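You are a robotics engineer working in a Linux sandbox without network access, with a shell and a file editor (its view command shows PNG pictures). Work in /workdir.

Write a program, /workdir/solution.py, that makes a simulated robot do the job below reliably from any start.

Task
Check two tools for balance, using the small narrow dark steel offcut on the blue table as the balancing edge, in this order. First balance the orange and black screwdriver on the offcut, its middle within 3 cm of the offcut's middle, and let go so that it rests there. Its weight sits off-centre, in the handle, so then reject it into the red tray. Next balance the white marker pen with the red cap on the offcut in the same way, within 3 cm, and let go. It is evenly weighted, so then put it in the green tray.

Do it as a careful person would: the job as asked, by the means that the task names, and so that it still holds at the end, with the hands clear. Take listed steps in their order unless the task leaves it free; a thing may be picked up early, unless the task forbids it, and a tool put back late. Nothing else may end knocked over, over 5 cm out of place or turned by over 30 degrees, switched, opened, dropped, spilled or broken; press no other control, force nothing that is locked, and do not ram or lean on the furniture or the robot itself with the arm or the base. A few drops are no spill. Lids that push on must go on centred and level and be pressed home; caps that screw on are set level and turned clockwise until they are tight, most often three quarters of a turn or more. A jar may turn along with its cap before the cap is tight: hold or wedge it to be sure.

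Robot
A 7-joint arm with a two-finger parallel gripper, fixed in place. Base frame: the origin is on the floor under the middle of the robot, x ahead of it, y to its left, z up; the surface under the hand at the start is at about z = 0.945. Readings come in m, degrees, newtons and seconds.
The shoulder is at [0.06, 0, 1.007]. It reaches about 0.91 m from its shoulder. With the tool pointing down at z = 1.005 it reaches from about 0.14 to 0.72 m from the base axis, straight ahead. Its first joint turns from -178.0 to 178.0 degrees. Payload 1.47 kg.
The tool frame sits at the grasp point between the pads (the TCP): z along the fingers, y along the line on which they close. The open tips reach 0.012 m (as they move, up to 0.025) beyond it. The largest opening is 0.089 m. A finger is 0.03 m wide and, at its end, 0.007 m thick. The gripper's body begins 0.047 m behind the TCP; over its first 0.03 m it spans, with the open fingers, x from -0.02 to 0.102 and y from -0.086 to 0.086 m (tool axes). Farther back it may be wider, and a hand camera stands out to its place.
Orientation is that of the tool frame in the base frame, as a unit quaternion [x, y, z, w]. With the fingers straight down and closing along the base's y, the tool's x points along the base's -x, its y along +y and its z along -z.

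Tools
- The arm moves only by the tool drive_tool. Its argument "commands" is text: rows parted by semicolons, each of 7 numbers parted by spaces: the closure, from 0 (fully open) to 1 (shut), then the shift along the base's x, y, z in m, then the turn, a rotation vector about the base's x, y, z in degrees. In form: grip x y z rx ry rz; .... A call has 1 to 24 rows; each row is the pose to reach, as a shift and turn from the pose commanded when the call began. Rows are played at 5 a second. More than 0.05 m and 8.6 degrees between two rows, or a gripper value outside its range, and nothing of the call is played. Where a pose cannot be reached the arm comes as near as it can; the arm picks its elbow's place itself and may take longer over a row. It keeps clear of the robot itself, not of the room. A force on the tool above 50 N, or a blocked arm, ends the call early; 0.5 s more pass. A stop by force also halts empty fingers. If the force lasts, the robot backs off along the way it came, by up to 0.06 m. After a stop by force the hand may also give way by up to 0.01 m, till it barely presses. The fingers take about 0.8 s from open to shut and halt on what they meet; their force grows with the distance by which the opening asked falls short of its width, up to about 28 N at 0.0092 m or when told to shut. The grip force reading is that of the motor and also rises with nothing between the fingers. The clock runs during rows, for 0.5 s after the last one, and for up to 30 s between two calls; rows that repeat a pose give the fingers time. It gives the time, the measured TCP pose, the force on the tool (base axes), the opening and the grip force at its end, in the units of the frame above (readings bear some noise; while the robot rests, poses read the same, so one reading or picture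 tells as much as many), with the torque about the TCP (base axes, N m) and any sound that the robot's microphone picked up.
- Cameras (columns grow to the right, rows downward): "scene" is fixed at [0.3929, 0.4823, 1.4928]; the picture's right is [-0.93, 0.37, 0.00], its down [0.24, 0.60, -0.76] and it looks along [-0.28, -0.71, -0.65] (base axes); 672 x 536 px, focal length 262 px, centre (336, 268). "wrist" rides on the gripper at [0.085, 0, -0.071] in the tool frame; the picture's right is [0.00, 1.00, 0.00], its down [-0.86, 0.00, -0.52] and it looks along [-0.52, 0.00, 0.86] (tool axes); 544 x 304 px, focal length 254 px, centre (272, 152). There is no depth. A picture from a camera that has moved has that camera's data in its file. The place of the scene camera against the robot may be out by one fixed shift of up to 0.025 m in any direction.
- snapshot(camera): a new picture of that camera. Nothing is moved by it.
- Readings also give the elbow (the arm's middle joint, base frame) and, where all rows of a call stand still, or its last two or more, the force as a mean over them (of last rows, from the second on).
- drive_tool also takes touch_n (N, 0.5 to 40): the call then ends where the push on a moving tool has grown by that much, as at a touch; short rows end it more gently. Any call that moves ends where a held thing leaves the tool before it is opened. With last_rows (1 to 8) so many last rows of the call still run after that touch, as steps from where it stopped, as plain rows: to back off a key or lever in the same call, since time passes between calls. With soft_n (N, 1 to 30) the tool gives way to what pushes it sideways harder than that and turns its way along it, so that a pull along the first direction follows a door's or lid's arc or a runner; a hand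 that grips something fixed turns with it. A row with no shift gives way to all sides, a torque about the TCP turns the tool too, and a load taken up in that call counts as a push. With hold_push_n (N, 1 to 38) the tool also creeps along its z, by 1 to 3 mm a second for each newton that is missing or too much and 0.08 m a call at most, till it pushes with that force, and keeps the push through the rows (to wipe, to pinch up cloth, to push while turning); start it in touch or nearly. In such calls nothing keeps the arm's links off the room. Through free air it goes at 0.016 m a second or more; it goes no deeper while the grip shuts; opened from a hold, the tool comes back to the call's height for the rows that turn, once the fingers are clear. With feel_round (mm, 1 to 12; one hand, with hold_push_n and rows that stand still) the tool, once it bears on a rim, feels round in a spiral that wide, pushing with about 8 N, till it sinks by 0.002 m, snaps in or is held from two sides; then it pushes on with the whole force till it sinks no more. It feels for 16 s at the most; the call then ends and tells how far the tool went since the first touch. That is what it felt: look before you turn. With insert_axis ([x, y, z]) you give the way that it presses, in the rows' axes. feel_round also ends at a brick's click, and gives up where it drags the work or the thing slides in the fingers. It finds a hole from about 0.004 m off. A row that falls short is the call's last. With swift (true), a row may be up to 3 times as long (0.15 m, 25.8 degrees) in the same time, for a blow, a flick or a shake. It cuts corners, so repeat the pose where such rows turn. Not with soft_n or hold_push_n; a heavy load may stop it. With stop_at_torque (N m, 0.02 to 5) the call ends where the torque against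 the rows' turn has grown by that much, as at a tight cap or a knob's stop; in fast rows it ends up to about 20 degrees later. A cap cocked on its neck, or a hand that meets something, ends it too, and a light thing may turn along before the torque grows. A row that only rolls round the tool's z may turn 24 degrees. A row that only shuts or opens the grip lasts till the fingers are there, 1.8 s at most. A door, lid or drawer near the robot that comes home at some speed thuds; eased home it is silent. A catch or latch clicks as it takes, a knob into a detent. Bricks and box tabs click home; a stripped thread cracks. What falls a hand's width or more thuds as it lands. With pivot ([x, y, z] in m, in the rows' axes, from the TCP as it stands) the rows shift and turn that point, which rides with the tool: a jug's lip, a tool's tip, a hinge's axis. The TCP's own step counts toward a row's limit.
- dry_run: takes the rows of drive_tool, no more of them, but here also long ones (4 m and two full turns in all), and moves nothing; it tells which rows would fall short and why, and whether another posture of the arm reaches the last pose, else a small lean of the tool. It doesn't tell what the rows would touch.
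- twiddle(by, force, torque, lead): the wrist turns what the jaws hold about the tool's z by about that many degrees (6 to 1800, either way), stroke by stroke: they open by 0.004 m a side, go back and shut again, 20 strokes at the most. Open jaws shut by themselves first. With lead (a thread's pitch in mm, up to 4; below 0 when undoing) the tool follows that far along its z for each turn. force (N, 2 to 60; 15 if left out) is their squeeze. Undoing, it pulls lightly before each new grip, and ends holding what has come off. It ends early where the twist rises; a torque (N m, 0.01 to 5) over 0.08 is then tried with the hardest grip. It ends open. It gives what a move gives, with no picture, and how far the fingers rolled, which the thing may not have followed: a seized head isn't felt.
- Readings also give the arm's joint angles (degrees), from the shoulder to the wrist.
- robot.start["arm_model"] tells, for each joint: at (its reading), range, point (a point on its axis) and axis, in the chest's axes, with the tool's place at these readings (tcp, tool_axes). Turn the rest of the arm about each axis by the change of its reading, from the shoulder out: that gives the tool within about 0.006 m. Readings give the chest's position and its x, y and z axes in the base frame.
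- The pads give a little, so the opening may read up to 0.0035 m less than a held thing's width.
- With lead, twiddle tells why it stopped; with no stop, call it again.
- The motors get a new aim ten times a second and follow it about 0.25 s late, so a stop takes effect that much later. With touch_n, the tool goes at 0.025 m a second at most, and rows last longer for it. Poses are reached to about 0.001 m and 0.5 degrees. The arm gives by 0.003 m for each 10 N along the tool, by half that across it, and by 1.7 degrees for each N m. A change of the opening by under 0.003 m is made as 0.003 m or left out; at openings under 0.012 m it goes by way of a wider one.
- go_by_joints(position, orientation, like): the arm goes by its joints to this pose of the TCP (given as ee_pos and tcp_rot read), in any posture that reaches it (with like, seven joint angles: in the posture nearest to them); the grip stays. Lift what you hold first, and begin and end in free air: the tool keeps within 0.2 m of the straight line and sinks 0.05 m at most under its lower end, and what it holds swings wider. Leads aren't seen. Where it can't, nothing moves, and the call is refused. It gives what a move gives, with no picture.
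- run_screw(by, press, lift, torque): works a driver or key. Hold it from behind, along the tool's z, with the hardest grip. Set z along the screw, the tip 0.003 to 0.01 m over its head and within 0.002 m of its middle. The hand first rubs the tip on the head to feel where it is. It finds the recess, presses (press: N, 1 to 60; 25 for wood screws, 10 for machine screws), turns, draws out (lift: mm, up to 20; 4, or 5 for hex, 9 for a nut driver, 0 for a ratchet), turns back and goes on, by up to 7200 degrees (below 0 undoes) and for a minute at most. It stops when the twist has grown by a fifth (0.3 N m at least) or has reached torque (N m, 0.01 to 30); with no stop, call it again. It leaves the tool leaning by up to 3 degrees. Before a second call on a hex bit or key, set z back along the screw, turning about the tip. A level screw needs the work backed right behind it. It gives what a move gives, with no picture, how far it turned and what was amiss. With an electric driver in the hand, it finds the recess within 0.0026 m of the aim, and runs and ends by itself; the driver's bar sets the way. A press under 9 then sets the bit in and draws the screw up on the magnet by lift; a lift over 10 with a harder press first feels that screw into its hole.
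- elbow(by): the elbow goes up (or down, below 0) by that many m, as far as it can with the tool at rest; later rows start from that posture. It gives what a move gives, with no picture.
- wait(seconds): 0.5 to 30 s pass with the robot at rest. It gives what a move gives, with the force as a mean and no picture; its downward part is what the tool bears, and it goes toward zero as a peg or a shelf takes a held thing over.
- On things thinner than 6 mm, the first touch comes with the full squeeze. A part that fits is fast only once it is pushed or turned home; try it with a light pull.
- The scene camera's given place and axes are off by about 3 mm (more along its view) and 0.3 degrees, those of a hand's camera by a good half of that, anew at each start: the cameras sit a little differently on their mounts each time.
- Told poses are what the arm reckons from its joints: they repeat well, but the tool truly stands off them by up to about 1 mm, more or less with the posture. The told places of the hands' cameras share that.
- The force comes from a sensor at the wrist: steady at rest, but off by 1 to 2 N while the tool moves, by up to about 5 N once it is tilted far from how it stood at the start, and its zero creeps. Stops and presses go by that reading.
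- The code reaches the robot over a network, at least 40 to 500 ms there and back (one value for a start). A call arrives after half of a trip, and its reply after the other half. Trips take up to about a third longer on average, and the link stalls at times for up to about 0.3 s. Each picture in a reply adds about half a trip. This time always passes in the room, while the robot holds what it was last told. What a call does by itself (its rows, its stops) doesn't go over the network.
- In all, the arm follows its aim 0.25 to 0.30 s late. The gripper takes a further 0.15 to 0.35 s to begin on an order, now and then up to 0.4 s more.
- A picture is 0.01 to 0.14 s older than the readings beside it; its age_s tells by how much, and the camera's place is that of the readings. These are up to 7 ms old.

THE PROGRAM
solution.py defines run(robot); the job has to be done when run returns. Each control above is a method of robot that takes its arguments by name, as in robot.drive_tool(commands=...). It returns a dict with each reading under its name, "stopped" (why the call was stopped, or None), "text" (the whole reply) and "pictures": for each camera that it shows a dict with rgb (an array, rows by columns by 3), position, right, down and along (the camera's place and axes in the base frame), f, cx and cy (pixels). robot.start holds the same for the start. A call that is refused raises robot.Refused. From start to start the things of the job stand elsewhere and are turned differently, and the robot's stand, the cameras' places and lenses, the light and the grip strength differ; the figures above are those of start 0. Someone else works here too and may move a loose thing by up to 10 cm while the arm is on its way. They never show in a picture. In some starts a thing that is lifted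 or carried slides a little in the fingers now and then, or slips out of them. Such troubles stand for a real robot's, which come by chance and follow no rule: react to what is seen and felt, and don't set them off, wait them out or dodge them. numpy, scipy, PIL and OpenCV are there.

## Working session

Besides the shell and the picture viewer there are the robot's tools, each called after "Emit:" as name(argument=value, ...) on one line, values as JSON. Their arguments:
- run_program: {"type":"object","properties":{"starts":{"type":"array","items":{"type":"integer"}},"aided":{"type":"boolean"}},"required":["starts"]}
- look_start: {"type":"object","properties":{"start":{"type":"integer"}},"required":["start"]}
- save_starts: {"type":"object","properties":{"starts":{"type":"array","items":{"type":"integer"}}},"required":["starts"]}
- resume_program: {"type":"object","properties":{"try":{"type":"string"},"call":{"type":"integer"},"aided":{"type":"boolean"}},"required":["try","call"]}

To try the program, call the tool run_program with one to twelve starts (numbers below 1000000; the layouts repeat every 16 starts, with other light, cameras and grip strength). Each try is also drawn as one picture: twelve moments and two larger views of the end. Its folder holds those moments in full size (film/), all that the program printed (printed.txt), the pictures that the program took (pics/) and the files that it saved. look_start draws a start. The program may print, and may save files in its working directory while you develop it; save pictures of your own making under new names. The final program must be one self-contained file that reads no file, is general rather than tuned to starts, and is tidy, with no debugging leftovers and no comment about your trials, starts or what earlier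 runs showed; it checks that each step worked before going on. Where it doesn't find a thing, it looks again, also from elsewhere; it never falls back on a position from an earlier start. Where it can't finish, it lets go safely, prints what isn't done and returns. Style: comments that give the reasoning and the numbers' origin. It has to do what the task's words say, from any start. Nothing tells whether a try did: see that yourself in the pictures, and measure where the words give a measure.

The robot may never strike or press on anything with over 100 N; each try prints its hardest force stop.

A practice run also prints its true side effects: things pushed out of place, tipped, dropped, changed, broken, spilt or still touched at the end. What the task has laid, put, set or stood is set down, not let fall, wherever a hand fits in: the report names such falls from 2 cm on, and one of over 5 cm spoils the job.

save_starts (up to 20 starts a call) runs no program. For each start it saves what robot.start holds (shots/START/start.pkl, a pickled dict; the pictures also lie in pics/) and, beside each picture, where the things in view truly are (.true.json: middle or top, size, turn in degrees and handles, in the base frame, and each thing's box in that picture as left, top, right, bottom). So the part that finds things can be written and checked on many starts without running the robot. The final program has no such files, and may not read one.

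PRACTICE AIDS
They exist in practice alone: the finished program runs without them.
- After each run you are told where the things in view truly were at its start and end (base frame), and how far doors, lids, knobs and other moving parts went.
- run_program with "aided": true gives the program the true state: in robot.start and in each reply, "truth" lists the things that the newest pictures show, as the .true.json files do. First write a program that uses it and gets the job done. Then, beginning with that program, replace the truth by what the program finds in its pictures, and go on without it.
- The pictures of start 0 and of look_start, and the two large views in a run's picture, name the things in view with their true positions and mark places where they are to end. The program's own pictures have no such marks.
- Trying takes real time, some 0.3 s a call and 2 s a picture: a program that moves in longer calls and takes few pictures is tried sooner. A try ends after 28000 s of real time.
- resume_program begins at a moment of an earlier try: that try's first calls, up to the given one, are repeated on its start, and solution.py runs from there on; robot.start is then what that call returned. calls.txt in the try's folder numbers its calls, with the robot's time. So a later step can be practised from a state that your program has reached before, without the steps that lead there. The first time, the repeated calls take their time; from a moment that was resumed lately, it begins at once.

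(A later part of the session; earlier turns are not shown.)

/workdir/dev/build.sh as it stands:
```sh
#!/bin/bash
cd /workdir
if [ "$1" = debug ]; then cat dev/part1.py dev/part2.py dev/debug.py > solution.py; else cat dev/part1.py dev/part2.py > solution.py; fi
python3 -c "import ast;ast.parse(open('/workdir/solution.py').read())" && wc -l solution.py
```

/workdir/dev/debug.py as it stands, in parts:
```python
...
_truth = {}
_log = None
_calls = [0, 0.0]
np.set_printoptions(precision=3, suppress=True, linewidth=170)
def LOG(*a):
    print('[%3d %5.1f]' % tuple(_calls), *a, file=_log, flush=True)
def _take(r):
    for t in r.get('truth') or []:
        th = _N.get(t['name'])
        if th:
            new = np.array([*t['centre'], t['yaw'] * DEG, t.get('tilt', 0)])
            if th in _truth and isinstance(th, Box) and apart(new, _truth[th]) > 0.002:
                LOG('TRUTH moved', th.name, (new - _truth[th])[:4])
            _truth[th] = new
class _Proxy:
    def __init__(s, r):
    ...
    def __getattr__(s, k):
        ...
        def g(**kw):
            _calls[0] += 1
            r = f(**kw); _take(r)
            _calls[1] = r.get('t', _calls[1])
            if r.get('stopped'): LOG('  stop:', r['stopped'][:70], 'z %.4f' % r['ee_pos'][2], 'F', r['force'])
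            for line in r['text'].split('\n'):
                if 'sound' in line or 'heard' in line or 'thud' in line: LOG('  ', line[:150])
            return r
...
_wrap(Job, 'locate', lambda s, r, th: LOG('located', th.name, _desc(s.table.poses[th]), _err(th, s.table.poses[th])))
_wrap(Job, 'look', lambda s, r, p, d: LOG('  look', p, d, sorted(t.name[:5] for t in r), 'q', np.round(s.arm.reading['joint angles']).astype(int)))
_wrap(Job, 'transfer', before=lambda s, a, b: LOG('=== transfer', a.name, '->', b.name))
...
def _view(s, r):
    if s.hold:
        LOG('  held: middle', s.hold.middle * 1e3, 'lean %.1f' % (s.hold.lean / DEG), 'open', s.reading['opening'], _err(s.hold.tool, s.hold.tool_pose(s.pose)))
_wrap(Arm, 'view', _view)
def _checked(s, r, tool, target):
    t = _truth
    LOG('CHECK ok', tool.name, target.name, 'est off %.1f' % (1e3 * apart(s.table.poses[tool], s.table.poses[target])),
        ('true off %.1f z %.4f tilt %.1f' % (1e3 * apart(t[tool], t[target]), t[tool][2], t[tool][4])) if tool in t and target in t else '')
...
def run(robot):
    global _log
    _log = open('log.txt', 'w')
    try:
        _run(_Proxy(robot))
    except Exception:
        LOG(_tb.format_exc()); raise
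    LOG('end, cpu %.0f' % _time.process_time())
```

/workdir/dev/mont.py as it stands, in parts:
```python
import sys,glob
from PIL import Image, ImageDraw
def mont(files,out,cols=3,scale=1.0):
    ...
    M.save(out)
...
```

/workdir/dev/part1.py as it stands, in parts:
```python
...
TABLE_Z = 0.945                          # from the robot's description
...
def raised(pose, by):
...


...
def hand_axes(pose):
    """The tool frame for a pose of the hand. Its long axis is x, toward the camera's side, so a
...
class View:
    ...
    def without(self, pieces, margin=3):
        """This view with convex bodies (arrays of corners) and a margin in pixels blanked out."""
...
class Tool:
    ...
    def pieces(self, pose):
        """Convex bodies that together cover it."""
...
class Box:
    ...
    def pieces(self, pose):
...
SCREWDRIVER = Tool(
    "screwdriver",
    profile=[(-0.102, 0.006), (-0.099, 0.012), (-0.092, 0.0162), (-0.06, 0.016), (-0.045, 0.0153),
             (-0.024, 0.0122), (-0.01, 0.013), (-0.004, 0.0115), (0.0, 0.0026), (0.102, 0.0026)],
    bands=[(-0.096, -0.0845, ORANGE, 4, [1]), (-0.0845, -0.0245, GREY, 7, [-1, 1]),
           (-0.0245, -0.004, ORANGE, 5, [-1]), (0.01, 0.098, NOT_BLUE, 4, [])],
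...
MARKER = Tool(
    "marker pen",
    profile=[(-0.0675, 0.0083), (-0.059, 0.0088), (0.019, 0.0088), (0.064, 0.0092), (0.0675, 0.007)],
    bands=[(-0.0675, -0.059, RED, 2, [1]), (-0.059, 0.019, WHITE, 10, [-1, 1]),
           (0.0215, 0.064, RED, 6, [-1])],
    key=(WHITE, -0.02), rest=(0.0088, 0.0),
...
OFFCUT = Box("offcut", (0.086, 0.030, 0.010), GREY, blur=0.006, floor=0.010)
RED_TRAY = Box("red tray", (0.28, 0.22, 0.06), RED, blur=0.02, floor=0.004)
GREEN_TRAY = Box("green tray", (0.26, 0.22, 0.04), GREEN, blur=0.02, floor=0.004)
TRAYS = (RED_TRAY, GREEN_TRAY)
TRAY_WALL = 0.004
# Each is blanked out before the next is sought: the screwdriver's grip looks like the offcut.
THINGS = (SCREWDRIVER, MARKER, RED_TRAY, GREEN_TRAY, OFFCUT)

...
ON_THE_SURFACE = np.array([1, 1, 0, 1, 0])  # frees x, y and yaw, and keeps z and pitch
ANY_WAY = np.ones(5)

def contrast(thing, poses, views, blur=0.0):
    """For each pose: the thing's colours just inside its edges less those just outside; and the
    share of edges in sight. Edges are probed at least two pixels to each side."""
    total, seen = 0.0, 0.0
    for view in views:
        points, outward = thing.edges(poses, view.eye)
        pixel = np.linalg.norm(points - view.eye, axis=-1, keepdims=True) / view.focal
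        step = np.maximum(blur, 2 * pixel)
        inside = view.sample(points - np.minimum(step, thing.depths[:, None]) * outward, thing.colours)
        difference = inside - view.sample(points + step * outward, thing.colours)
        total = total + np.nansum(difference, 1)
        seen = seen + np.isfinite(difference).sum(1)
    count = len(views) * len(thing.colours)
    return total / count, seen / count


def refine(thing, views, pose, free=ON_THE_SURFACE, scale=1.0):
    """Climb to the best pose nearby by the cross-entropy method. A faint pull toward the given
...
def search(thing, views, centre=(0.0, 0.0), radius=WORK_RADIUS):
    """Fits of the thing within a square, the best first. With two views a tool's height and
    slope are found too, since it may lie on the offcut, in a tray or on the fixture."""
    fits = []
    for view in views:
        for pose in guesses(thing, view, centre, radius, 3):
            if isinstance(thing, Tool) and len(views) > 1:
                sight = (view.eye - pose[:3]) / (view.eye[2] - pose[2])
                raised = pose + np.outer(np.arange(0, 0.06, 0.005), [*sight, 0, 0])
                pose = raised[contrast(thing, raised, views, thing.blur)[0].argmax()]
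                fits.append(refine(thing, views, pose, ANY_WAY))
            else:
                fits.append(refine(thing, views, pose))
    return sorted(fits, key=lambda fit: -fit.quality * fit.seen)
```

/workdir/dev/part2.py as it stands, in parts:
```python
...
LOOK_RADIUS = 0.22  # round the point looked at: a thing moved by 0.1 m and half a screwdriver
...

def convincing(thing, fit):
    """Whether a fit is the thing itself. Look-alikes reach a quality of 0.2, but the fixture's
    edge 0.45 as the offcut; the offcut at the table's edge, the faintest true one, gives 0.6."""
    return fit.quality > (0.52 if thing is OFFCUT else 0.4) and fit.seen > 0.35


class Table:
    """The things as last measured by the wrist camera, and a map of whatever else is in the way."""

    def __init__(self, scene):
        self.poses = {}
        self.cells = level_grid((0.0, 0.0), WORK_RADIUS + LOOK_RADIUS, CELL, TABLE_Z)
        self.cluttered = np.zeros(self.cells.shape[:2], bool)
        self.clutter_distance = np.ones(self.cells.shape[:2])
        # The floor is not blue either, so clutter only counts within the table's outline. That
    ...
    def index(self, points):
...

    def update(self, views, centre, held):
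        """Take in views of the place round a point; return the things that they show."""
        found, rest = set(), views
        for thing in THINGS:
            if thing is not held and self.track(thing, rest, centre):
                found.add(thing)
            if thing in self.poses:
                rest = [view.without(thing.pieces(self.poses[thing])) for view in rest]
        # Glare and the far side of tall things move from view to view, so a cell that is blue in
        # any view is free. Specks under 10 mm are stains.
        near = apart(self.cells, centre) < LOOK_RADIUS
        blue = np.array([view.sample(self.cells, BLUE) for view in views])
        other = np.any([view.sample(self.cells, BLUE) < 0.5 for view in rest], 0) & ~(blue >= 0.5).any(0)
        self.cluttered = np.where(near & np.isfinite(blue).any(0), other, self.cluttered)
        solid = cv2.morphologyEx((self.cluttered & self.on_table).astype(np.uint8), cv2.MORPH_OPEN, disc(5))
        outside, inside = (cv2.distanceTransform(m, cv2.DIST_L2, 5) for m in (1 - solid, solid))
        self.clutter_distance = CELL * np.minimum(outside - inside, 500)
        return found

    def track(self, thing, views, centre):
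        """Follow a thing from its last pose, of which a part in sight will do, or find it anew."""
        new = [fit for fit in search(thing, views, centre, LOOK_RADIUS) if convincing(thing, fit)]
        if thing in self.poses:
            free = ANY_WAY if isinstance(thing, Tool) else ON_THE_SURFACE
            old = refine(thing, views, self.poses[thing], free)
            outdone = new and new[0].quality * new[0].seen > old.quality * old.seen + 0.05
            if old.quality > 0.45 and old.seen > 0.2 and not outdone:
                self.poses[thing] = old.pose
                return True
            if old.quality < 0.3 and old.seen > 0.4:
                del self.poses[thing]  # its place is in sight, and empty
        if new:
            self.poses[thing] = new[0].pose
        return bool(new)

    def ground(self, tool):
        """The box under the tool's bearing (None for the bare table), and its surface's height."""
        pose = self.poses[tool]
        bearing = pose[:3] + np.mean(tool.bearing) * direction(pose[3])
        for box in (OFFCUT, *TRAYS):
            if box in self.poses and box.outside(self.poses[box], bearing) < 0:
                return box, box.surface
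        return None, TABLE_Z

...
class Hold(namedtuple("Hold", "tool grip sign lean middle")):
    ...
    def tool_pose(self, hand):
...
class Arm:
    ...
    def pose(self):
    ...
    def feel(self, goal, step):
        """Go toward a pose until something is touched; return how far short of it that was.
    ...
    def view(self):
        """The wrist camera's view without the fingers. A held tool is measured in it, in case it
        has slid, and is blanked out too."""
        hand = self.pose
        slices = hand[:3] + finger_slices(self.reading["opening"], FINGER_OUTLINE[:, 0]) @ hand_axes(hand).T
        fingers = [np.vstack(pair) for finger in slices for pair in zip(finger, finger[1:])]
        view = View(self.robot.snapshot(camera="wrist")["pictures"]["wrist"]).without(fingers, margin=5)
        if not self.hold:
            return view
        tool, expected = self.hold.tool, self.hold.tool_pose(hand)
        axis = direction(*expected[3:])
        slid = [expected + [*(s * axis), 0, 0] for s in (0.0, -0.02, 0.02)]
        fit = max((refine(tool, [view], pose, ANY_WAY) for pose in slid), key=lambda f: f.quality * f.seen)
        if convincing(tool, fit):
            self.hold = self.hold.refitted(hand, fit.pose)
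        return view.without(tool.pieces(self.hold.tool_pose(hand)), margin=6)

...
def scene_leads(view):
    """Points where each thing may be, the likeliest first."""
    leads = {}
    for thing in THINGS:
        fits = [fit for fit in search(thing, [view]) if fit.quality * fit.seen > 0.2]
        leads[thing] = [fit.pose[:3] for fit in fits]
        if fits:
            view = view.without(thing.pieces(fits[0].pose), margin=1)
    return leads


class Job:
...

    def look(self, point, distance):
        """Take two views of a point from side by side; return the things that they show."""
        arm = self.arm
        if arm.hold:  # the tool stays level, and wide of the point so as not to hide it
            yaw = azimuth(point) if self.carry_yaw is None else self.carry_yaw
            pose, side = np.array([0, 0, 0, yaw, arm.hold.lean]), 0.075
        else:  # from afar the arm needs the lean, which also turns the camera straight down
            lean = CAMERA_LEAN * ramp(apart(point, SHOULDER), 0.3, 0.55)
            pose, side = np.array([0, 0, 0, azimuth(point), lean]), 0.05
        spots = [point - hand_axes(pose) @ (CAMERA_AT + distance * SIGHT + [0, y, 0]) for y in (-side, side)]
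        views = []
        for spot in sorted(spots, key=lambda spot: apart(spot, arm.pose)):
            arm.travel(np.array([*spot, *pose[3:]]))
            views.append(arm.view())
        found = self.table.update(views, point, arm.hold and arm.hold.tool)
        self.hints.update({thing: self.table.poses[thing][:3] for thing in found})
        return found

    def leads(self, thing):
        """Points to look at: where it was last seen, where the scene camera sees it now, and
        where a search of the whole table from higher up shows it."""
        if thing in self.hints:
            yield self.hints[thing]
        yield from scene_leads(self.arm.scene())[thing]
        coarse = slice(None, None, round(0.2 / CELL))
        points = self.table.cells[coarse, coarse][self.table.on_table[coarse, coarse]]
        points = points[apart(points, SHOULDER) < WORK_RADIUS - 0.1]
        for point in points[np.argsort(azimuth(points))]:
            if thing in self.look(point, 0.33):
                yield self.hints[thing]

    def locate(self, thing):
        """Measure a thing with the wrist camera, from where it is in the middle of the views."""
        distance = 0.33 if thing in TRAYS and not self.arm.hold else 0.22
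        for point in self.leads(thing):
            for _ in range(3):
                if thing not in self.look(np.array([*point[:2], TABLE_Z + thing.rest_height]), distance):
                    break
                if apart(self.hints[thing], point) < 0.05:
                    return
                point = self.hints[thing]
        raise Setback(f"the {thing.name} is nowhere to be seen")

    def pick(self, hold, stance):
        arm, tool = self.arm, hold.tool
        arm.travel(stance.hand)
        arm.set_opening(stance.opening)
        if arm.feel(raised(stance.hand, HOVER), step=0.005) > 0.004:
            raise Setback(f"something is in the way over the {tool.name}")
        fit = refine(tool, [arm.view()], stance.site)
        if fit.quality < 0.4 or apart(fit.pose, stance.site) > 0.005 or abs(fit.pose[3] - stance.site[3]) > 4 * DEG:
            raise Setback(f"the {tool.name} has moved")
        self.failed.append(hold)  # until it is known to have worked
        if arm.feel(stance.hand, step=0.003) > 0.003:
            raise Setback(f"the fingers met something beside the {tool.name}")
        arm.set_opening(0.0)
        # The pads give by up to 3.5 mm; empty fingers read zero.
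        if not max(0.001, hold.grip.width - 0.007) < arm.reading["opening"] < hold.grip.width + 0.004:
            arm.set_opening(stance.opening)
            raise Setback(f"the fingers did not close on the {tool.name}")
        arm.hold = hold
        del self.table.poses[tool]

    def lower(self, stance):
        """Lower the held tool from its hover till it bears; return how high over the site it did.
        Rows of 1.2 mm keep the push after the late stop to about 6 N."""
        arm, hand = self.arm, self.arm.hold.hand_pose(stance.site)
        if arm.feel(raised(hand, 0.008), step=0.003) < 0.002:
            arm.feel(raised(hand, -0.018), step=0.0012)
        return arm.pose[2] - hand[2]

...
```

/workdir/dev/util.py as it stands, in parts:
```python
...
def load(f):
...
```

```bash
cd /workdir; cat runs/009_start0/log.txt | cut -c1-190
```

```text
[  2   5.7] === transfer screwdriver -> offcut
[  8  12.4]   look [ 0.254 -0.322  0.975] 0.33 ['red t'] q [-55 -17  -9  97  -2  90  -5]
[  8  12.4] located red tray (0.248 -0.340 0.9750 yaw 30 pitch 0.0) err along 0.6 lat -2.1 z 0.0 yaw 0.5 (tilt 0.0)
[ 12  18.0]   look [ 0.5   -0.56   0.965] 0.33 ['green'] q [-42  14  -6  76  -1  60   5]
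[ 12  18.0] located green tray (0.499 -0.578 0.9650 yaw 88 pitch 0.0) err along -0.2 lat 2.1 z 0.0 yaw -0.2 (tilt 0.0)
[ 16  25.0]   look [0.459 0.022 0.95 ] 0.22 ['offcu', 'screw'] q [-20 -31  24 128  13  68  -4]
[ 16  25.0] located offcut (0.455 0.007 0.9500 yaw -2 pitch 0.0) err along 1.5 lat 1.2 z 0.0 yaw -0.3 (tilt 0.0)
[ 20  30.1]   look [ 0.481 -0.152  0.958] 0.22 ['offcu', 'screw'] q [-35 -25   6 128   6  59 -12]
[ 20  30.1] located screwdriver (0.482 -0.153 0.9611 yaw -135 pitch -3.5) err along -3.2 lat 1.4 z 1.1 yaw -0.4 (tilt 0.0)
[ 20  30.1] plan grip -0.047 sign -1 lean 0 cost 0.1 open 0.0515 (0.515 -0.120 0.9733 yaw 45 pitch 2.8) gap 18.4
[ 26  44.6] picked; opening 0.0337 force 27.8 q [-22  -1   6 117   3  62 -62]
[ 29  48.1]   held: middle [-46.277  -0.     12.143] lean 0.7 open 0.0337 err along -3.7 lat 1.0 z -0.5 yaw 1.2 (tilt 3.0)
[ 31  49.9]   held: middle [-44.778  -0.     11.769] lean -0.4 open 0.0337 err along -4.3 lat 1.2 z 0.1 yaw 1.7 (tilt 3.0)
[ 31  49.9]   look [0.454 0.009 0.95 ] 0.22 ['offcu'] q [-14 -18  23 116   7  81 -12]
[ 31  49.9] located offcut (0.454 0.008 0.9500 yaw -2 pitch 0.0) err along 1.4 lat 2.3 z 0.0 yaw -0.3 (tilt 0.0)
[ 34  55.0]   held: middle [-47.143  -0.     12.177] lean 0.8 open 0.0337 err along -2.5 lat 0.4 z 0.0 yaw 1.0 (tilt 0.0)
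[ 37  60.6]   stop: stopped in row 8: the force on the tool changed by as much as was aske z 0.9849 F [0.0, 0.2, 0.4]
[ 37  60.6] lowered: 2.0 mm high; cost 1.3 open 0.0515 (0.445 0.002 0.9678 yaw -162 pitch -2.8) q [-17 -11  17 126   5  61 -20]
[ 47  72.6]   look [0.445 0.002 0.958] 0.22 ['offcu', 'screw'] q [-19 -28   8 127   7  71 -13]
[ 47  72.6] located screwdriver (0.446 0.005 0.9693 yaw -164 pitch -4.0) err along -3.4 lat -0.7 z -0.7 yaw -0.1 (tilt 0.0)
[ 47  72.6] CHECK ok screwdriver offcut est off 9.8 true off 10.4 z 0.9700 tilt 0.0
[ 49  75.9] === transfer screwdriver -> red tray
[ 55  82.1]   look [ 0.248 -0.34   0.975] 0.33 ['offcu', 'red t', 'screw'] q [-31 -20 -28  97 -10  90   2]
[ 55  82.1] located red tray (0.248 -0.340 0.9750 yaw 29 pitch 0.0) err along 0.6 lat -2.1 z 0.0 yaw 0.5 (tilt 0.0)
[ 59  89.1]   look [0.448 0.007 0.958] 0.22 ['offcu', 'screw'] q [ -1 -28   8 127   3  70   5]
[ 59  89.1] located screwdriver (0.446 0.005 0.9698 yaw -164 pitch -3.5) err along -3.3 lat -0.6 z -0.2 yaw -0.1 (tilt 0.0)
[ 59  89.1] plan grip -0.047 sign -1 lean 0 cost 0.0 open 0.0515 (0.491 0.017 0.9833 yaw 16 pitch 2.8) gap 115.4
[ 65 101.3] picked; opening 0.0331 force 27.7 q [  0 -10   2 126   1  62 -14]
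[ 68 105.8]   held: middle [-58.433  -0.     14.608] lean 8.3 open 0.0331 err along 8.2 lat -0.6 z -3.6 yaw -0.7 (tilt 3.0)
[ 70 107.8]   held: middle [-58.433  -0.     14.608] lean 8.3 open 0.0331 err along 7.2 lat -1.2 z -4.2 yaw -0.5 (tilt 3.0)
[ 70 107.8]   look [ 0.248 -0.34   0.975] 0.22 ['red t'] q [-24  -7 -40 101  -4  84 -43]
[ 70 107.8] located red tray (0.245 -0.339 0.9750 yaw 30 pitch 0.0) err along -0.8 lat -0.5 z 0.0 yaw 0.8 (tilt 0.0)
[ 73 113.8]   held: middle [-70.905  -0.     17.248] lean 17.5 open 0.0331 err along 18.1 lat -0.9 z -10.9 yaw -0.1 (tilt 8.0)
[ 76 122.9] lowered: -18.2 mm high; cost 0.1 open 0.0515 (0.245 -0.339 0.9618 yaw 160 pitch -2.8) q [-22 -23 -37 138  -2  44 -37]
[ 86 135.6]   look [ 0.245 -0.339  0.958] 0.22 ['offcu', 'red t', 'screw'] q [-39 -31 -24 127 -13  72   4]
[ 86 135.6] located screwdriver (0.265 -0.342 0.9643 yaw 158 pitch -4.3) err along -3.3 lat 1.2 z 0.3 yaw 0.8 (tilt 22.0)
[ 86 135.6] CHECK ok screwdriver red tray est off 18.2 true off 16.1 z 0.9640 tilt 22.0
[ 88 138.9] === transfer marker pen -> offcut
[ 94 144.6]   look [ 0.213 -0.119  0.95 ] 0.22 ['red t'] q [-45 -54  12 139   9  94   0]
[ 99 157.4]   look [0.459 0.022 0.95 ] 0.22 ['offcu'] q [-30 -34  32 128  19  70  -9]
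[ 99 157.4] located offcut (0.455 0.007 0.9500 yaw -2 pitch 0.0) err along 1.6 lat 1.3 z 0.0 yaw -0.4 (tilt 0.0)
[103 162.0]   look [0.66  0.201 0.954] 0.22 ['marke', 'offcu'] q [-25  -3  49 115  -2  36   6]
[103 162.0] located marker pen (0.660 0.191 0.9564 yaw -135 pitch -0.1) err along -1.8 lat 0.4 z 2.4 yaw -0.3 (tilt 0.0)
[103 162.0] plan grip -0.002 sign -1 lean 32 cost 1.2 open 0.0360 (0.659 0.191 0.9774 yaw 45 pitch 32.0) gap 115.6
[109 173.7] picked; opening 0.0167 force 28.1 q [-30  19  48 110   4  29 -34]
[112 178.0]   held: middle [-11.696  -0.     18.43 ] lean 33.4 open 0.0167 err along -1.7 lat 0.4 z 2.0 yaw -0.2 (tilt 0.0)
[114 180.7]   held: middle [-11.563  -0.     18.227] lean 32.2 open 0.0167 err along -1.7 lat 0.9 z 2.2 yaw -1.2 (tilt 0.0)
[114 180.7]   look [0.796 0.058 0.95 ] 0.22 [] q [ -8  15  15  93 -27  47  45]
[117 193.9]   held: middle [-11.144  -0.     17.917] lean 33.9 open 0.0167 err along -1.8 lat 1.6 z 2.6 yaw -0.2 (tilt 0.0)
[119 195.8]   held: middle [-11.219  -0.     18.244] lean 35.3 open 0.0167 err along -1.8 lat 1.0 z 3.1 yaw -0.3 (tilt 0.0)
[119 195.8]   look [0.459 0.022 0.95 ] 0.22 ['offcu'] q [  0 -57   4 155 -15  55  34]
[119 195.8] located offcut (0.455 0.007 0.9500 yaw 177 pitch 0.0) err along 2.0 lat 0.7 z 0.0 yaw -1.1 (tilt 0.0)
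[122 202.5]   held: middle [-11.273  -0.     18.005] lean 35.1 open 0.0167 err along -1.2 lat 1.9 z 2.9 yaw -0.3 (tilt 3.0)
[125 207.7]   stop: stopped in row 6: the force on the tool changed by as much as was aske z 0.9886 F [0.0, -0.2, 0.9]
[125 207.7] lowered: 3.6 mm high; cost 0.4 open 0.0360 (0.455 0.007 0.9638 yaw 97 pitch 0.0) q [-32 -18  47 131 -24  67 107]
[135 221.7]   look [0.455 0.007 0.954] 0.22 ['marke', 'offcu'] q [ -2 -28  -5 128  -1  68  -7]
[135 221.7] located marker pen (0.457 0.008 0.9659 yaw 97 pitch -0.2) err along -0.4 lat -1.1 z 1.9 yaw 0.1 (tilt 0.0)
[135 221.7] CHECK ok marker pen offcut est off 2.4 true off 3.6 z 0.9640 tilt 0.0
[137 224.7] === transfer marker pen -> green tray
[143 233.1]   look [ 0.499 -0.578  0.965] 0.33 ['green'] q [-38  18 -26  71  13  62 -11]
[143 233.1] located green tray (0.499 -0.578 0.9650 yaw 88 pitch 0.0) err along -0.2 lat 2.3 z 0.0 yaw -0.2 (tilt 0.0)
[147 240.6]   look [0.457 0.008 0.954] 0.22 ['marke', 'offcu'] q [ -6 -28  12 128   5  68   3]
[147 240.6] located marker pen (0.457 0.008 0.9662 yaw 97 pitch 0.2) err along -0.1 lat -1.1 z 2.2 yaw 0.0 (tilt 0.0)
[147 240.6] plan grip -0.002 sign -1 lean 24 cost 0.9 open 0.0360 (0.457 0.007 0.9871 yaw -83 pitch 24.0) gap 150.9
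[153 253.8] picked; opening 0.0167 force 28.3 q [-36 -20  45 131 -11  64  95]
[156 259.8]   held: middle [-8.    -0.    19.686] lean 26.8 open 0.0167 err along -2.5 lat 0.6 z 2.1 yaw -0.4 (tilt 5.0)
[158 262.4]   held: middle [-7.719 -0.    19.33 ] lean 28.9 open 0.0167 err along -2.4 lat 0.4 z 2.0 yaw 0.1 (tilt 5.0)
[158 262.4]   look [ 0.499 -0.578  0.965] 0.22 ['green'] q [-68  26  11  72  -2  58  -6]
[158 262.4] located green tray (0.499 -0.577 0.9650 yaw 88 pitch 0.0) err along -0.6 lat 2.2 z 0.0 yaw -0.3 (tilt 0.0)
[161 268.6]   held: middle [-7.757 -0.    19.601] lean 30.0 open 0.0167 err along -1.5 lat 0.5 z 1.9 yaw -0.3 (tilt 7.0)
[164 274.0]   stop: stopped in row 7: the force on the tool changed by as much as was aske z 0.9805 F [0.4, -0.2, 1.7]
[164 274.0] lowered: 1.8 mm high; cost 0.0 open 0.0360 (0.499 -0.577 0.9578 yaw 128 pitch 0.0) q [-61  30  10  86  -8  34   5]
[174 285.7]   look [ 0.5   -0.577  0.954] 0.22 ['green', 'marke'] q [-57  17  10  91  -9  42  10]
[174 285.7] located marker pen (0.500 -0.576 0.9612 yaw 128 pitch -0.0) err along -2.5 lat -1.0 z 3.2 yaw -0.1 (tilt 0.0)
[174 285.7] CHECK ok marker pen green tray est off 1.3 true off 3.2 z 0.9580 tilt 0.0
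[178 291.7] end, cpu 48
```

```bash
cd /workdir; grep -v '  look' runs/009_start3/log.txt | cut -c1-170
```

```text
[  2   5.2] === transfer screwdriver -> offcut
[  8  12.3] located red tray (0.267 -0.341 0.9750 yaw 45 pitch 0.0) err along 2.6 lat 0.3 z 0.0 yaw -0.0 (tilt 0.0)
[ 12  18.9] located green tray (0.504 -0.587 0.9650 yaw 73 pitch 0.0) err along 1.5 lat 0.2 z 0.0 yaw -0.0 (tilt 0.0)
[ 16  25.9] located offcut (0.636 0.026 0.9500 yaw 173 pitch 0.0) err along 0.4 lat -1.1 z 0.0 yaw 0.1 (tilt 0.0)
[ 20  31.4] located screwdriver (0.585 -0.151 0.9568 yaw -136 pitch -2.9) err along -0.7 lat 0.7 z -3.2 yaw -0.7 (tilt 0.0)
[ 20  31.4] plan grip 0.022 sign -1 lean 0 cost 2.9 open 0.0232 (0.569 -0.167 0.9742 yaw 44 pitch 2.8) gap 8.4
[ 26  44.9] picked; opening 0.006 force 25.0 q [-23  11   4 102   2  65 -64]
[ 29  48.2]   held: middle [17.078  0.    18.903] lean 8.3 open 0.006 err along 4.4 lat -0.3 z -3.6 yaw -0.7 (tilt 2.0)
[ 31  50.2]   held: middle [15.519 -0.    19.286] lean 13.5 open 0.006 err along 6.0 lat 0.6 z -5.1 yaw -0.7 (tilt 3.0)
[ 31  50.2] located offcut (0.636 0.026 0.9500 yaw 173 pitch 0.0) err along 0.2 lat -1.0 z 0.0 yaw -0.1 (tilt 0.0)
[ 34  55.5]   held: middle [16.33  -0.    16.719] lean 17.5 open 0.006 err along 4.3 lat 0.1 z -3.2 yaw -0.4 (tilt 15.0)
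[ 36  59.3]   stop: stopped in row 8: the force on the tool changed by as much as was aske z 0.9909 F [0.7, 0.0, -0.9]
[ 36  59.3] lowered: 13.1 mm high; cost 1.3 open 0.0232 (0.626 0.021 0.9678 yaw -167 pitch -2.8) q [ -5   1   5 119   6  41 -17]
[ 39  62.1]   held: middle [16.336  0.    17.543] lean 20.5 open 0.006 err along 4.5 lat -0.1 z -4.1 yaw 0.2 (tilt 16.0)
[ 41  64.1]   held: middle [16.786 -0.    19.827] lean 21.8 open 0.006 err along 3.5 lat 0.2 z -4.3 yaw 0.2 (tilt 14.0)
[ 41  64.1] located offcut (0.636 0.026 0.9500 yaw 173 pitch 0.0) err along 0.6 lat -1.2 z 0.0 yaw 0.0 (tilt 0.0)
[ 44  69.5]   held: middle [17.441 -0.    17.894] lean 23.5 open 0.006 err along 3.0 lat 0.6 z -2.5 yaw 0.8 (tilt 19.0)
[ 46  72.9]   stop: stopped in row 7: the force on the tool changed by as much as was aske z 0.9921 F [0.7, -0.1, -0.4]
[ 46  72.9] lowered: 16.0 mm high; cost 1.3 open 0.0232 (0.626 0.021 0.9678 yaw -167 pitch -2.8) q [ -3  -3   3 125  11  32 -20]
[ 49  75.8]   held: middle [17.211  0.    18.083] lean 22.7 open 0.006 err along 3.6 lat 0.7 z -3.3 yaw 0.6 (tilt 18.0)
[ 51  77.8]   held: middle [16.875 -0.    20.32 ] lean 21.6 open 0.006 err along 2.2 lat 1.2 z -4.2 yaw 0.2 (tilt 18.0)
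[ 51  77.8] located offcut (0.637 0.026 0.9500 yaw 173 pitch 0.0) err along 0.7 lat -0.9 z 0.0 yaw 0.1 (tilt 0.0)
[ 54  83.1]   held: middle [17.881 -0.    17.782] lean 23.0 open 0.006 err along 2.9 lat 0.5 z -2.7 yaw 0.1 (tilt 19.0)
[ 56  86.5]   stop: stopped in row 7: the force on the tool changed by as much as was aske z 0.9908 F [0.6, 0.0, -0.7]
[ 56  86.5] lowered: 14.8 mm high; cost 1.3 open 0.0232 (0.626 0.021 0.9678 yaw -167 pitch -2.8) q [ -2  -2   3 125  10  32 -20]
[ 56  86.5] SETBACK the screwdriver could not be laid on the offcut
[ 60  96.6]   stop: stopped in row 11: the force on the tool changed by as much as was ask z 0.9899 F [0.4, -0.2, -0.7]
[ 60  96.6] lowered: 23.9 mm high; cost 2.9 open 0.0232 (0.585 -0.151 0.9578 yaw -136 pitch -2.8) q [-13   6 -15 111  30  59 -87]
[ 65 103.8] === transfer screwdriver -> offcut
[ 71 110.9] located offcut (0.636 0.026 0.9500 yaw 173 pitch 0.0) err along 0.1 lat -1.1 z 0.0 yaw 0.1 (tilt 0.0)
[ 75 115.7] located screwdriver (0.587 -0.147 0.9568 yaw -135 pitch -3.3) err along -1.0 lat 1.6 z -3.2 yaw 0.9 (tilt 22.0)
[ 75 115.7] plan grip 0.022 sign -1 lean 0 cost 5.6 open 0.0232 (0.571 -0.164 0.9742 yaw 45 pitch 2.8) gap 10.0
[ 81 130.0] picked; opening 0.006 force 24.8 q [ -9  12 -11 101   5  66 -66]
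[ 82 131.6]   stop: stopped in row 5: the held thing left the tool; the commanded pose is  z 1.0582 F [0.0, -0.5, -0.5]
[ 82 131.6] SETBACK the screwdriver slipped out of the fingers
[ 85 135.2] === transfer screwdriver -> offcut
[ 91 142.0] located offcut (0.636 0.026 0.9500 yaw 173 pitch 0.0) err along 0.1 lat -1.0 z 0.0 yaw 0.1 (tilt 0.0)
[ 95 147.0] located screwdriver (0.582 -0.151 0.9558 yaw -130 pitch -3.4) err along -1.6 lat 1.8 z -4.2 yaw 0.8 (tilt 22.0)
[ 95 147.0] plan grip -0.072 sign 1 lean 0 cost 4.0 open 0.0455 (0.628 -0.097 0.9736 yaw -130 pitch -2.8) gap 5.6
[101 163.0] picked; opening 0.0336 force 26.1 q [-17  20   8  91   0  68 121]
[104 168.3]   held: middle [70.278  0.    16.567] lean 3.1 open 0.0329 err along -3.4 lat 1.6 z -6.1 yaw 1.3 (tilt 16.0)
[106 170.3]   held: middle [68.416  0.    18.392] lean 4.4 open 0.0329 err along -4.8 lat 1.5 z -8.8 yaw 1.2 (tilt 16.0)
[106 170.3] located offcut (0.635 0.026 0.9500 yaw 173 pitch 0.0) err along -0.4 lat -1.2 z 0.0 yaw -0.3 (tilt 0.0)
[109 176.0]   held: middle [68.782  0.    18.153] lean 4.2 open 0.0329 err along -4.4 lat 1.5 z -8.3 yaw 1.7 (tilt 17.0)
[112 182.4]   stop: stopped in row 11: the force on the tool changed by as much as was ask z 0.9825 F [0.3, -0.3, -0.1]
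[112 182.4] lowered: -1.8 mm high; cost 1.4 open 0.0515 (0.644 0.018 0.9678 yaw -27 pitch -2.8) q [-15  10  23 103  -5  67  37]
[122 195.3] located screwdriver (0.647 0.014 0.9671 yaw -26 pitch -2.7) err along -1.0 lat 0.5 z -2.9 yaw 1.4 (tilt 22.0)
[122 195.3] CHECK ok screwdriver offcut est off 16.3 true off 18.4 z 0.9700 tilt 22.0
[124 198.5] === transfer screwdriver -> red tray
[130 206.3] located red tray (0.268 -0.341 0.9750 yaw 45 pitch 0.0) err along 2.6 lat 0.5 z 0.0 yaw 0.0 (tilt 0.0)
[134 213.5] located screwdriver (0.647 0.014 0.9677 yaw -26 pitch -2.2) err along -1.0 lat 0.6 z -2.3 yaw 1.4 (tilt 22.0)
[134 213.5] plan grip -0.047 sign 1 lean 0 cost 0.0 open 0.0515 (0.606 0.034 0.9833 yaw -26 pitch -2.8) gap 75.3
[140 226.0] picked; opening 0.0336 force 25.4 q [ 0 16  4 93  0 73 29]
[143 231.3]   held: middle [50.642  0.    13.086] lean 0.8 open 0.0336 err along 1.4 lat 0.1 z -1.7 yaw 0.2 (tilt 22.0)
[145 233.6]   held: middle [51.223  0.    11.485] lean 0.2 open 0.0336 err along 3.2 lat -0.1 z 0.2 yaw 0.1 (tilt 22.0)
[145 233.6] located red tray (0.267 -0.340 0.9750 yaw 45 pitch 0.0) err along 1.9 lat -0.6 z 0.0 yaw -0.3 (tilt 0.0)
[148 239.8]   held: middle [50.396  0.    12.421] lean 0.3 open 0.0329 err along 1.3 lat 0.3 z -1.2 yaw 0.2 (tilt 17.0)
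[151 245.5]   stop: stopped in row 8: the force on the tool changed by as much as was aske z 0.9782 F [0.0, 0.0, 0.0]
[151 245.5] lowered: 1.8 mm high; cost 0.2 open 0.0515 (0.267 -0.340 0.9618 yaw -115 pitch -2.8) q [-34 -19 -18 133  -4  66  66]
[161 259.1] located screwdriver (0.268 -0.338 0.9616 yaw -115 pitch -2.3) err along -0.8 lat 0.7 z -2.4 yaw 0.3 (tilt 22.0)
[161 259.1] CHECK ok screwdriver red tray est off 2.8 true off 2.2 z 0.9640 tilt 22.0
[163 262.6] === transfer marker pen -> offcut
[169 271.6] located offcut (0.636 0.026 0.9500 yaw 173 pitch 0.0) err along 0.3 lat -1.3 z 0.0 yaw 0.2 (tilt 0.0)
[173 276.8] located marker pen (0.467 -0.102 0.9539 yaw -135 pitch 0.3) err along -0.3 lat 1.6 z -0.1 yaw -0.5 (tilt 0.0)
[173 276.8] plan grip -0.002 sign -1 lean 0 cost 0.1 open 0.0360 (0.469 -0.101 0.9727 yaw 45 pitch 0.0) gap 93.7
[179 293.8] picked; opening 0.0168 force 25.7 q [-27 -10  13 126   2  63 -61]
[180 295.7]   stop: stopped in row 5: the held thing left the tool; the commanded pose is  z 1.0652 F [0.2, 0.2, -0.6]
[180 295.7] SETBACK the marker pen slipped out of the fingers
[182 298.5] === transfer marker pen -> offcut
[193 317.1] located offcut (0.636 0.026 0.9500 yaw 173 pitch 0.0) err along 0.4 lat -1.0 z 0.0 yaw -0.0 (tilt 0.0)
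[197 321.7] located marker pen (0.565 -0.157 0.9542 yaw -118 pitch 0.1) err along 0.3 lat -0.3 z 1.2 yaw 0.2 (tilt 162.0)
[197 321.7] plan grip -0.035 sign 1 lean 0 cost 1.4 open 0.0360 (0.581 -0.126 0.9727 yaw -118 pitch 0.0) gap 21.2
[203 336.1] picked; opening 0.0168 force 25.4 q [-17  12   4 101  -1  67 105]
[206 339.5]   held: middle [34.298  0.    19.482] lean -0.6 open 0.0168 err along -1.1 lat -0.8 z 0.5 yaw 0.5 (tilt 163.0)
[208 341.6]   held: middle [34.494  0.    19.653] lean -0.6 open 0.0168 err along -1.2 lat -0.9 z 0.3 yaw 0.4 (tilt 164.0)
[208 341.6] located offcut (0.636 0.026 0.9500 yaw 173 pitch 0.0) err along -0.2 lat -1.1 z 0.0 yaw -0.3 (tilt 0.0)
[211 347.0]   held: middle [35.269  0.    18.21 ] lean -1.6 open 0.0168 err along 0.4 lat -1.4 z 2.0 yaw -0.6 (tilt 164.0)
[214 353.1]   stop: stopped in row 9: the force on the tool changed by as much as was aske z 0.9839 F [-0.2, 0.4, 0.5]
[214 353.1] lowered: 0.9 mm high; cost 0.4 open 0.0360 (0.636 0.026 0.9638 yaw -87 pitch 0.0) q [-6 21 14 88 -4 72 96]
[224 367.6] located marker pen (0.636 0.026 0.9626 yaw -87 pitch -0.5) err along 0.6 lat -1.0 z -0.4 yaw -0.0 (tilt 162.0)
[224 367.6] CHECK ok marker pen offcut est off 0.7 true off 1.0 z 0.9630 tilt 162.0
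[226 370.7] === transfer marker pen -> green tray
[232 380.1] located green tray (0.504 -0.586 0.9650 yaw 73 pitch 0.0) err along 1.5 lat 0.3 z 0.0 yaw -0.0 (tilt 0.0)
[236 388.5] located marker pen (0.636 0.027 0.9632 yaw -87 pitch 0.0) err along 0.4 lat -0.8 z 0.2 yaw 0.1 (tilt 162.0)
[236 388.5] plan grip -0.002 sign 1 lean 24 cost 0.9 open 0.0360 (0.636 0.029 0.9871 yaw -87 pitch 24.0) gap 89.8
[242 402.2] picked; opening 0.0168 force 25.9 q [ -4  24  20  86 -32  79 111]
[245 407.6]   held: middle [-11.055   0.     28.23 ] lean 27.7 open 0.0168 err along -1.8 lat -0.9 z -1.3 yaw -0.1 (tilt 162.0)
[247 409.5]   held: middle [-12.631   0.     28.956] lean 27.7 open 0.0168 err along -1.7 lat 0.0 z -4.2 yaw 0.1 (tilt 162.0)
[247 409.5] located green tray (0.504 -0.586 0.9650 yaw 73 pitch 0.0) err along 1.3 lat 0.2 z 0.0 yaw 0.1 (tilt 0.0)
[250 415.1]   held: middle [-14.881  -0.     32.175] lean 27.2 open 0.0168 err along -3.2 lat -1.3 z -7.9 yaw -0.3 (tilt 162.0)
[253 422.5]   stop: stopped in row 16: the force on the tool changed by as much as was ask z 0.9845 F [0.2, 0.7, 0.4]
[253 422.5] lowered: -8.7 mm high; cost 0.0 open 0.0360 (0.504 -0.586 0.9578 yaw -57 pitch 0.0) q [-57  34   7  77  -9  43  10]
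[263 435.7] located marker pen (0.505 -0.588 0.9578 yaw -57 pitch -0.8) err along -0.2 lat -1.2 z 0.8 yaw -0.4 (tilt 162.0)
[263 435.7] CHECK ok marker pen green tray est off 2.8 true off 3.6 z 0.9570 tilt 162.0
[267 443.1] end, cpu 53
```

```bash
cd /workdir; ls runs/009_start0/pics | grep png | tr '\n' ' '; echo; ls runs/009_start3/pics | grep png | tr '\n' ' '; head -40 runs/009_start3/calls.txt | cut -c1-150
```

```text
000_scene.png 000_wrist.png 008_wrist.png 010_wrist.png 012_wrist.png 015_wrist.png 018_wrist.png 020_wrist.png 023_wrist.png 025_wrist.png 030_wrist.png 037_wrist.png 039_wrist.png 043_wrist.png 057_wrist.png 059_wrist.png 066_wrist.png 069_wrist.png 072_wrist.png 074_wrist.png 079_wrist.png 086_wrist.png 088_wrist.png 092_wrist.png 105_wrist.png 107_wrist.png 114_wrist.png 116_wrist.png 117_scene.png 120_wrist.png 122_wrist.png 124_wrist.png 126_wrist.png 131_wrist.png 137_wrist.png 139_wrist.png 140_scene.png 143_wrist.png 145_wrist.png 148_wrist.png 161_wrist.png 163_wrist.png 170_wrist.png 172_wrist.png 174_wrist.png 176_wrist.png 181_wrist.png 187_wrist.png 189_wrist.png 192_wrist.png 204_wrist.png 206_wrist.png 
000_scene.png 000_wrist.png 008_wrist.png 010_wrist.png 013_wrist.png 015_wrist.png 018_wrist.png 020_wrist.png 023_wrist.png 025_wrist.png 030_wrist.png 037_wrist.png 039_wrist.png 043_wrist.png 049_wrist.png 051_wrist.png 055_wrist.png 061_wrist.png 063_wrist.png 067_wrist.png 086_wrist.png 089_wrist.png 091_wrist.png 093_wrist.png 098_wrist.png 110_wrist.png 112_wrist.png 115_wrist.png 117_wrist.png 122_wrist.png 128_wrist.png 130_wrist.png 134_wrist.png 147_wrist.png 149_wrist.png 156_wrist.png 158_wrist.png 160_wrist.png 162_wrist.png 167_wrist.png 173_wrist.png 175_wrist.png 178_wrist.png 190_wrist.png 193_wrist.png 199_wrist.png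 201_wrist.png 204_wrist.png 206_wrist.png 210_wrist.png 220_wrist.png 222_wrist.png 223_scene.png 225_wrist.png 227_wrist.png 229_wrist.png 231_wrist.png 236_wrist.png 241_wrist.png 243_wrist.png 247_wrist.png 259_wrist.png 261_wrist.png 267_wrist.png 269_wrist.png 272_wrist.png 274_wrist.png 278_wrist.png 284_wrist.png 286_wrist.png 289_wrist.png 301_wrist.png 303_wrist.png 1 4.3 s drive_tool
2 5.2 s drive_tool
3 6.1 s drive_tool
4 9.4 s go_by_joints
5 10.8 s drive_tool
6 11.0 s snapshot
7 12.3 s drive_tool
8 12.4 s snapshot
9 16.6 s drive_tool
10 16.8 s snapshot
11 18.9 s drive_tool
12 19.1 s snapshot
13 24.2 s drive_tool
14 24.4 s snapshot
15 25.9 s drive_tool
16 26.1 s snapshot
17 29.9 s drive_tool
18 30.0 s snapshot
19 31.4 s drive_tool
20 31.5 s snapshot
21 35.6 s drive_tool
22 37.3 s drive_tool
23 40.5 s drive_tool
24 40.7 s snapshot
25 43.5 s drive_tool
26 44.9 s drive_tool
27 46.6 s drive_tool
28 48.2 s drive_tool
29 48.4 s snapshot
30 50.2 s drive_tool
31 50.4 s snapshot
32 52.6 s drive_tool
33 55.5 s drive_tool
34 55.6 s snapshot
35 57.0 s drive_tool
36 59.3 s drive_tool
37 60.8 s drive_tool
38 62.1 s drive_tool
39 62.3 s snapshot
40 64.1 s drive_tool
```

```bash
cd /workdir; A=runs/009_start0/pics; B=runs/009_start3/pics; python3 dev/mont.py pics/m.png 3 1 $A/037_wrist.png $A/086_wrist.png $A/092_wrist.png $B/037_wrist.png $B/043_wrist.png $B/067_wrist.png $B/128_wrist.png $B/173_wrist.png $B/289_wrist.png
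```

```text
(no output)
```

View /workdir/pics/m.png

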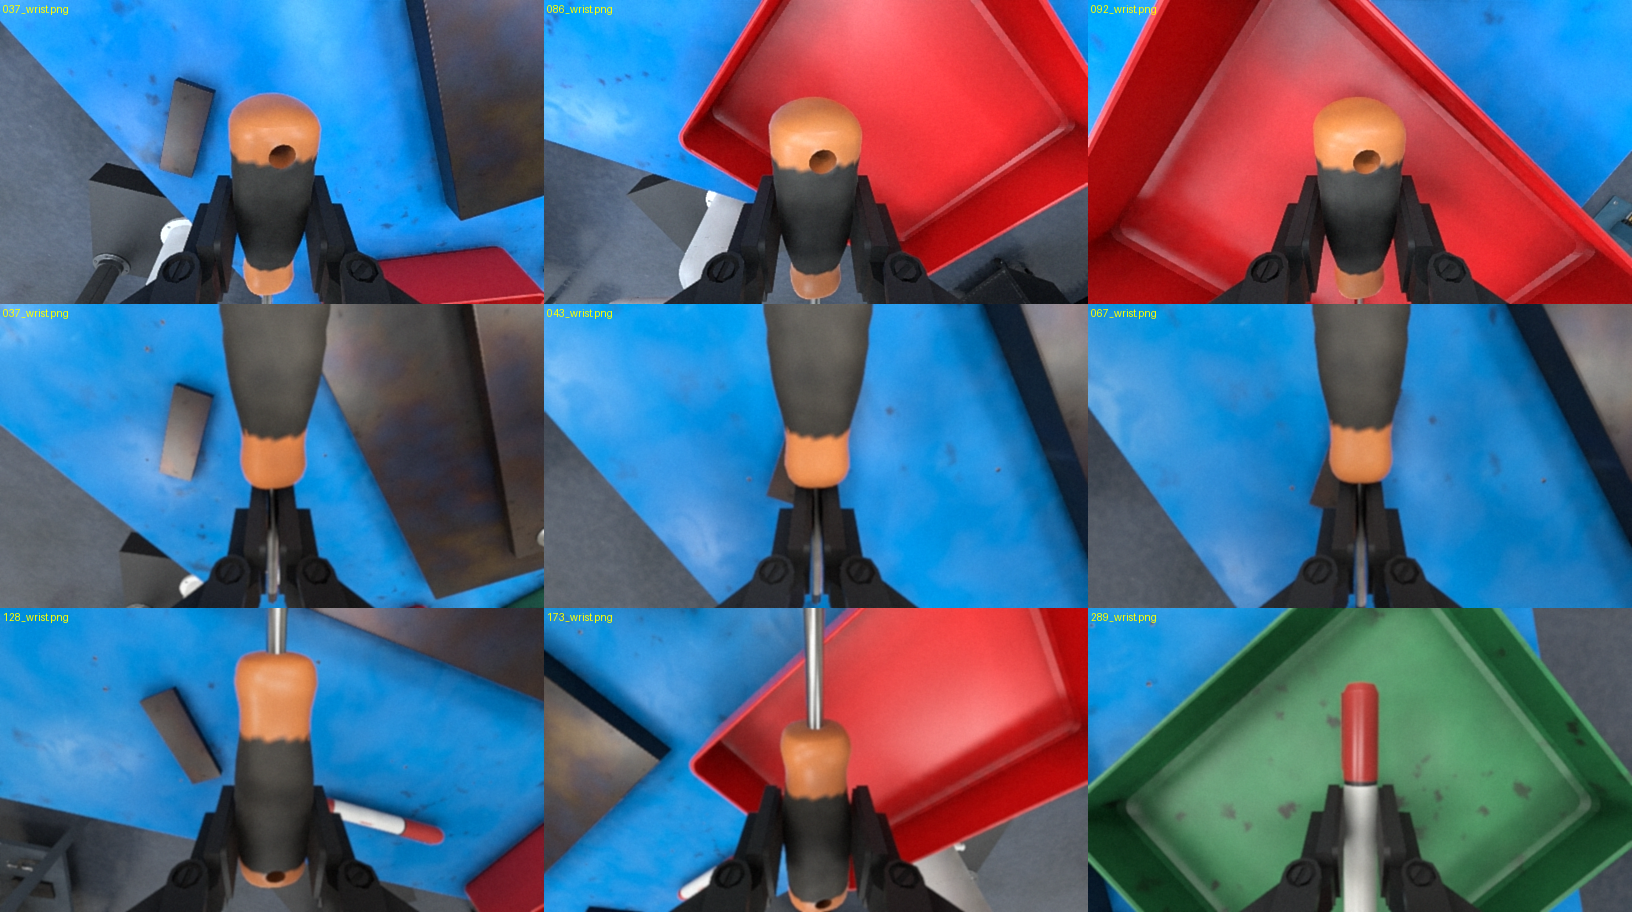

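```bash
cd /workdir; python3 - <<'E'
import json
print(json.load(open('runs/008_start3/log.json'))[-1]['truth'][0])
s=open('dev/part2.py').read()
def rep(a,b):
    global s
    assert s.count(a)==1,(a,s.count(a))
    s=s.replace(a,b)
a=s.index('def convincing('); b=s.index('class Table:')
s=s[:a]+s[b:]
a=s.index('    def track(self'); b=s.index('    def ground(self')
s=s[:a]+'''    def track(self, thing, views, centre, sought):
        """Follow a thing from its last pose, of which a part in sight will do, or find it anew.

        True fits have a quality of 0.6 and more. Look-alikes reach 0.2, except that the fixture's
        edge makes 0.45 as the offcut, and more where the rest of its outline is out of sight.
        """
        old = None
        if thing in self.poses:
            old = refine(thing, views, self.poses[thing], ANY_WAY if thing in TOOLS else ON_THE_SURFACE)
            if old.seen < 0.2 and not sought:
                return False
        fits = [fit for fit in search(thing, views, centre, LOOK_RADIUS) if fit.quality > 0.4
                and fit.seen > 0.35 and (thing is not OFFCUT or merit(fit) > 0.5)]
        if old and old.quality > 0.45 and old.seen > 0.2:
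            fits = [fit for fit in fits if merit(fit) > merit(old) + 0.05] + [old]
        if fits:
            self.poses[thing] = fits[0].pose
        elif old and old.quality < 0.3 and old.seen > 0.4:
            del self.poses[thing]  # its place is in sight, and empty
        return bool(fits)

'''+s[b:]
rep('def update(self, views, centre, held):','def update(self, views, centre, sought, held):')
rep('self.track(thing, rest, centre):','self.track(thing, rest, centre, thing is sought):')
rep('def look(self, point, distance):','def look(self, thing, point, distance):')
rep('''        """Take two views of a point from side by side; return the things that they show."""''','''        """Take two views of a point from side by side; tell whether they show the thing."""''')
rep('''        found = self.table.update(views, point, arm.hold and arm.hold.tool)
        self.hints.update({thing: self.table.poses[thing][:3] for thing in found})
        return found
''','''        found = self.table.update(views, point, thing, arm.hold and arm.hold.tool)
        self.hints.update({each: self.table.poses[each][:3] for each in found})
        return thing in found
''')
rep('if thing in self.look(point, 0.33):','if self.look(thing, point, 0.33):')
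rep('if thing not in self.look(np.array([*point[:2], TABLE_Z + thing.rest_height]), distance):','if not self.look(thing, np.array([*point[:2], TABLE_Z + thing.rest_height]), distance):')
rep('if fit.quality * fit.seen > 0.2]','if merit(fit) > 0.2]')
a=s.index('        tool, expected = self.hold.tool'); b=s.index('        return view.without(tool.pieces(self.hold.tool_pose(hand))')
s=s[:a]+'        tool = self.hold.tool\n'+s[b:]
rep('''        arm.hold = hold
        del self.table.poses[tool]
''','''        arm.hold = hold
        arm.view()
        del self.table.poses[tool]
''')
rep('arm.feel(raised(hand, -0.018), step=0.0012)','arm.feel(raised(hand, -0.03), step=0.0012)')
open('dev/part2.py','w').write(s)
s=open('dev/part1.py').read()
rep('''TRAYS = (RED_TRAY, GREEN_TRAY)
''','''TOOLS = (SCREWDRIVER, MARKER)
TRAYS = (RED_TRAY, GREEN_TRAY)
''')
rep('THINGS = (SCREWDRIVER, MARKER, RED_TRAY, GREEN_TRAY, OFFCUT)','THINGS = (*TOOLS, *TRAYS, OFFCUT)')
rep('''def contrast(thing''','''def merit(fit):
    return fit.quality * fit.seen


def contrast(thing''')
rep('sorted(fits, key=lambda fit: -fit.quality * fit.seen)','sorted(fits, key=merit, reverse=True)')
open('dev/part1.py','w').write(s)
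s=open('dev/debug.py').read()
rep("lambda s, r, p, d: LOG('  look', p, d, sorted(t.name[:5] for t in r),","lambda s, r, th, p, d: LOG('  look', th.name, p, d, r,")
rep("            _truth[th] = new\n","            _truth[th] = new; _raw[th] = t\n")
rep("_log = None\n","_log = None\n_raw = {}\n_pic = [None]\n_held = []\n")
rep("            r = f(**kw); _take(r)\n","            r = f(**kw); _take(r)\n            if k == 'snapshot': _pic[0] = r['pictures'].get('wrist')\n")
rep('''    if s.hold:
        LOG(''','''    if s.hold:
        h = s.hold
        if h.tool in _truth:
            LOG('  TRUE middle', (_truth[h.tool][:3] - s.pose[:3]) @ hand_axes(s.pose) * 1e3, 'foot/top', _raw[h.tool].get('foot_top_z'))
            _held.append(dict(pic=dict(_pic[0]), hand=s.pose, opening=s.reading['opening'], tool=h.tool.name, grip=h.grip.at, sign=h.sign, lean=h.lean, middle=h.middle, truth=_raw[h.tool], call=_calls[0], t=_calls[1]))
        LOG(''')
rep("    LOG('end, cpu","    if _held: __import__('pickle').dump(_held, open('held.pkl', 'wb'))\n    LOG('end, cpu")
open('dev/debug.py','w').write(s)
E
dev/build.sh debug
```

```text
{'name': 'cross screwdriver', 'centre': [0.584, -0.151, 0.96], 'size': [0.204, 0.034, 0.031], 'yaw': -135.0, 'tilt': 0, 'foot_top_z': [0.945, 0.976], 'handles': [[0.624, -0.111, 0.96]]}
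1019 solution.py
```

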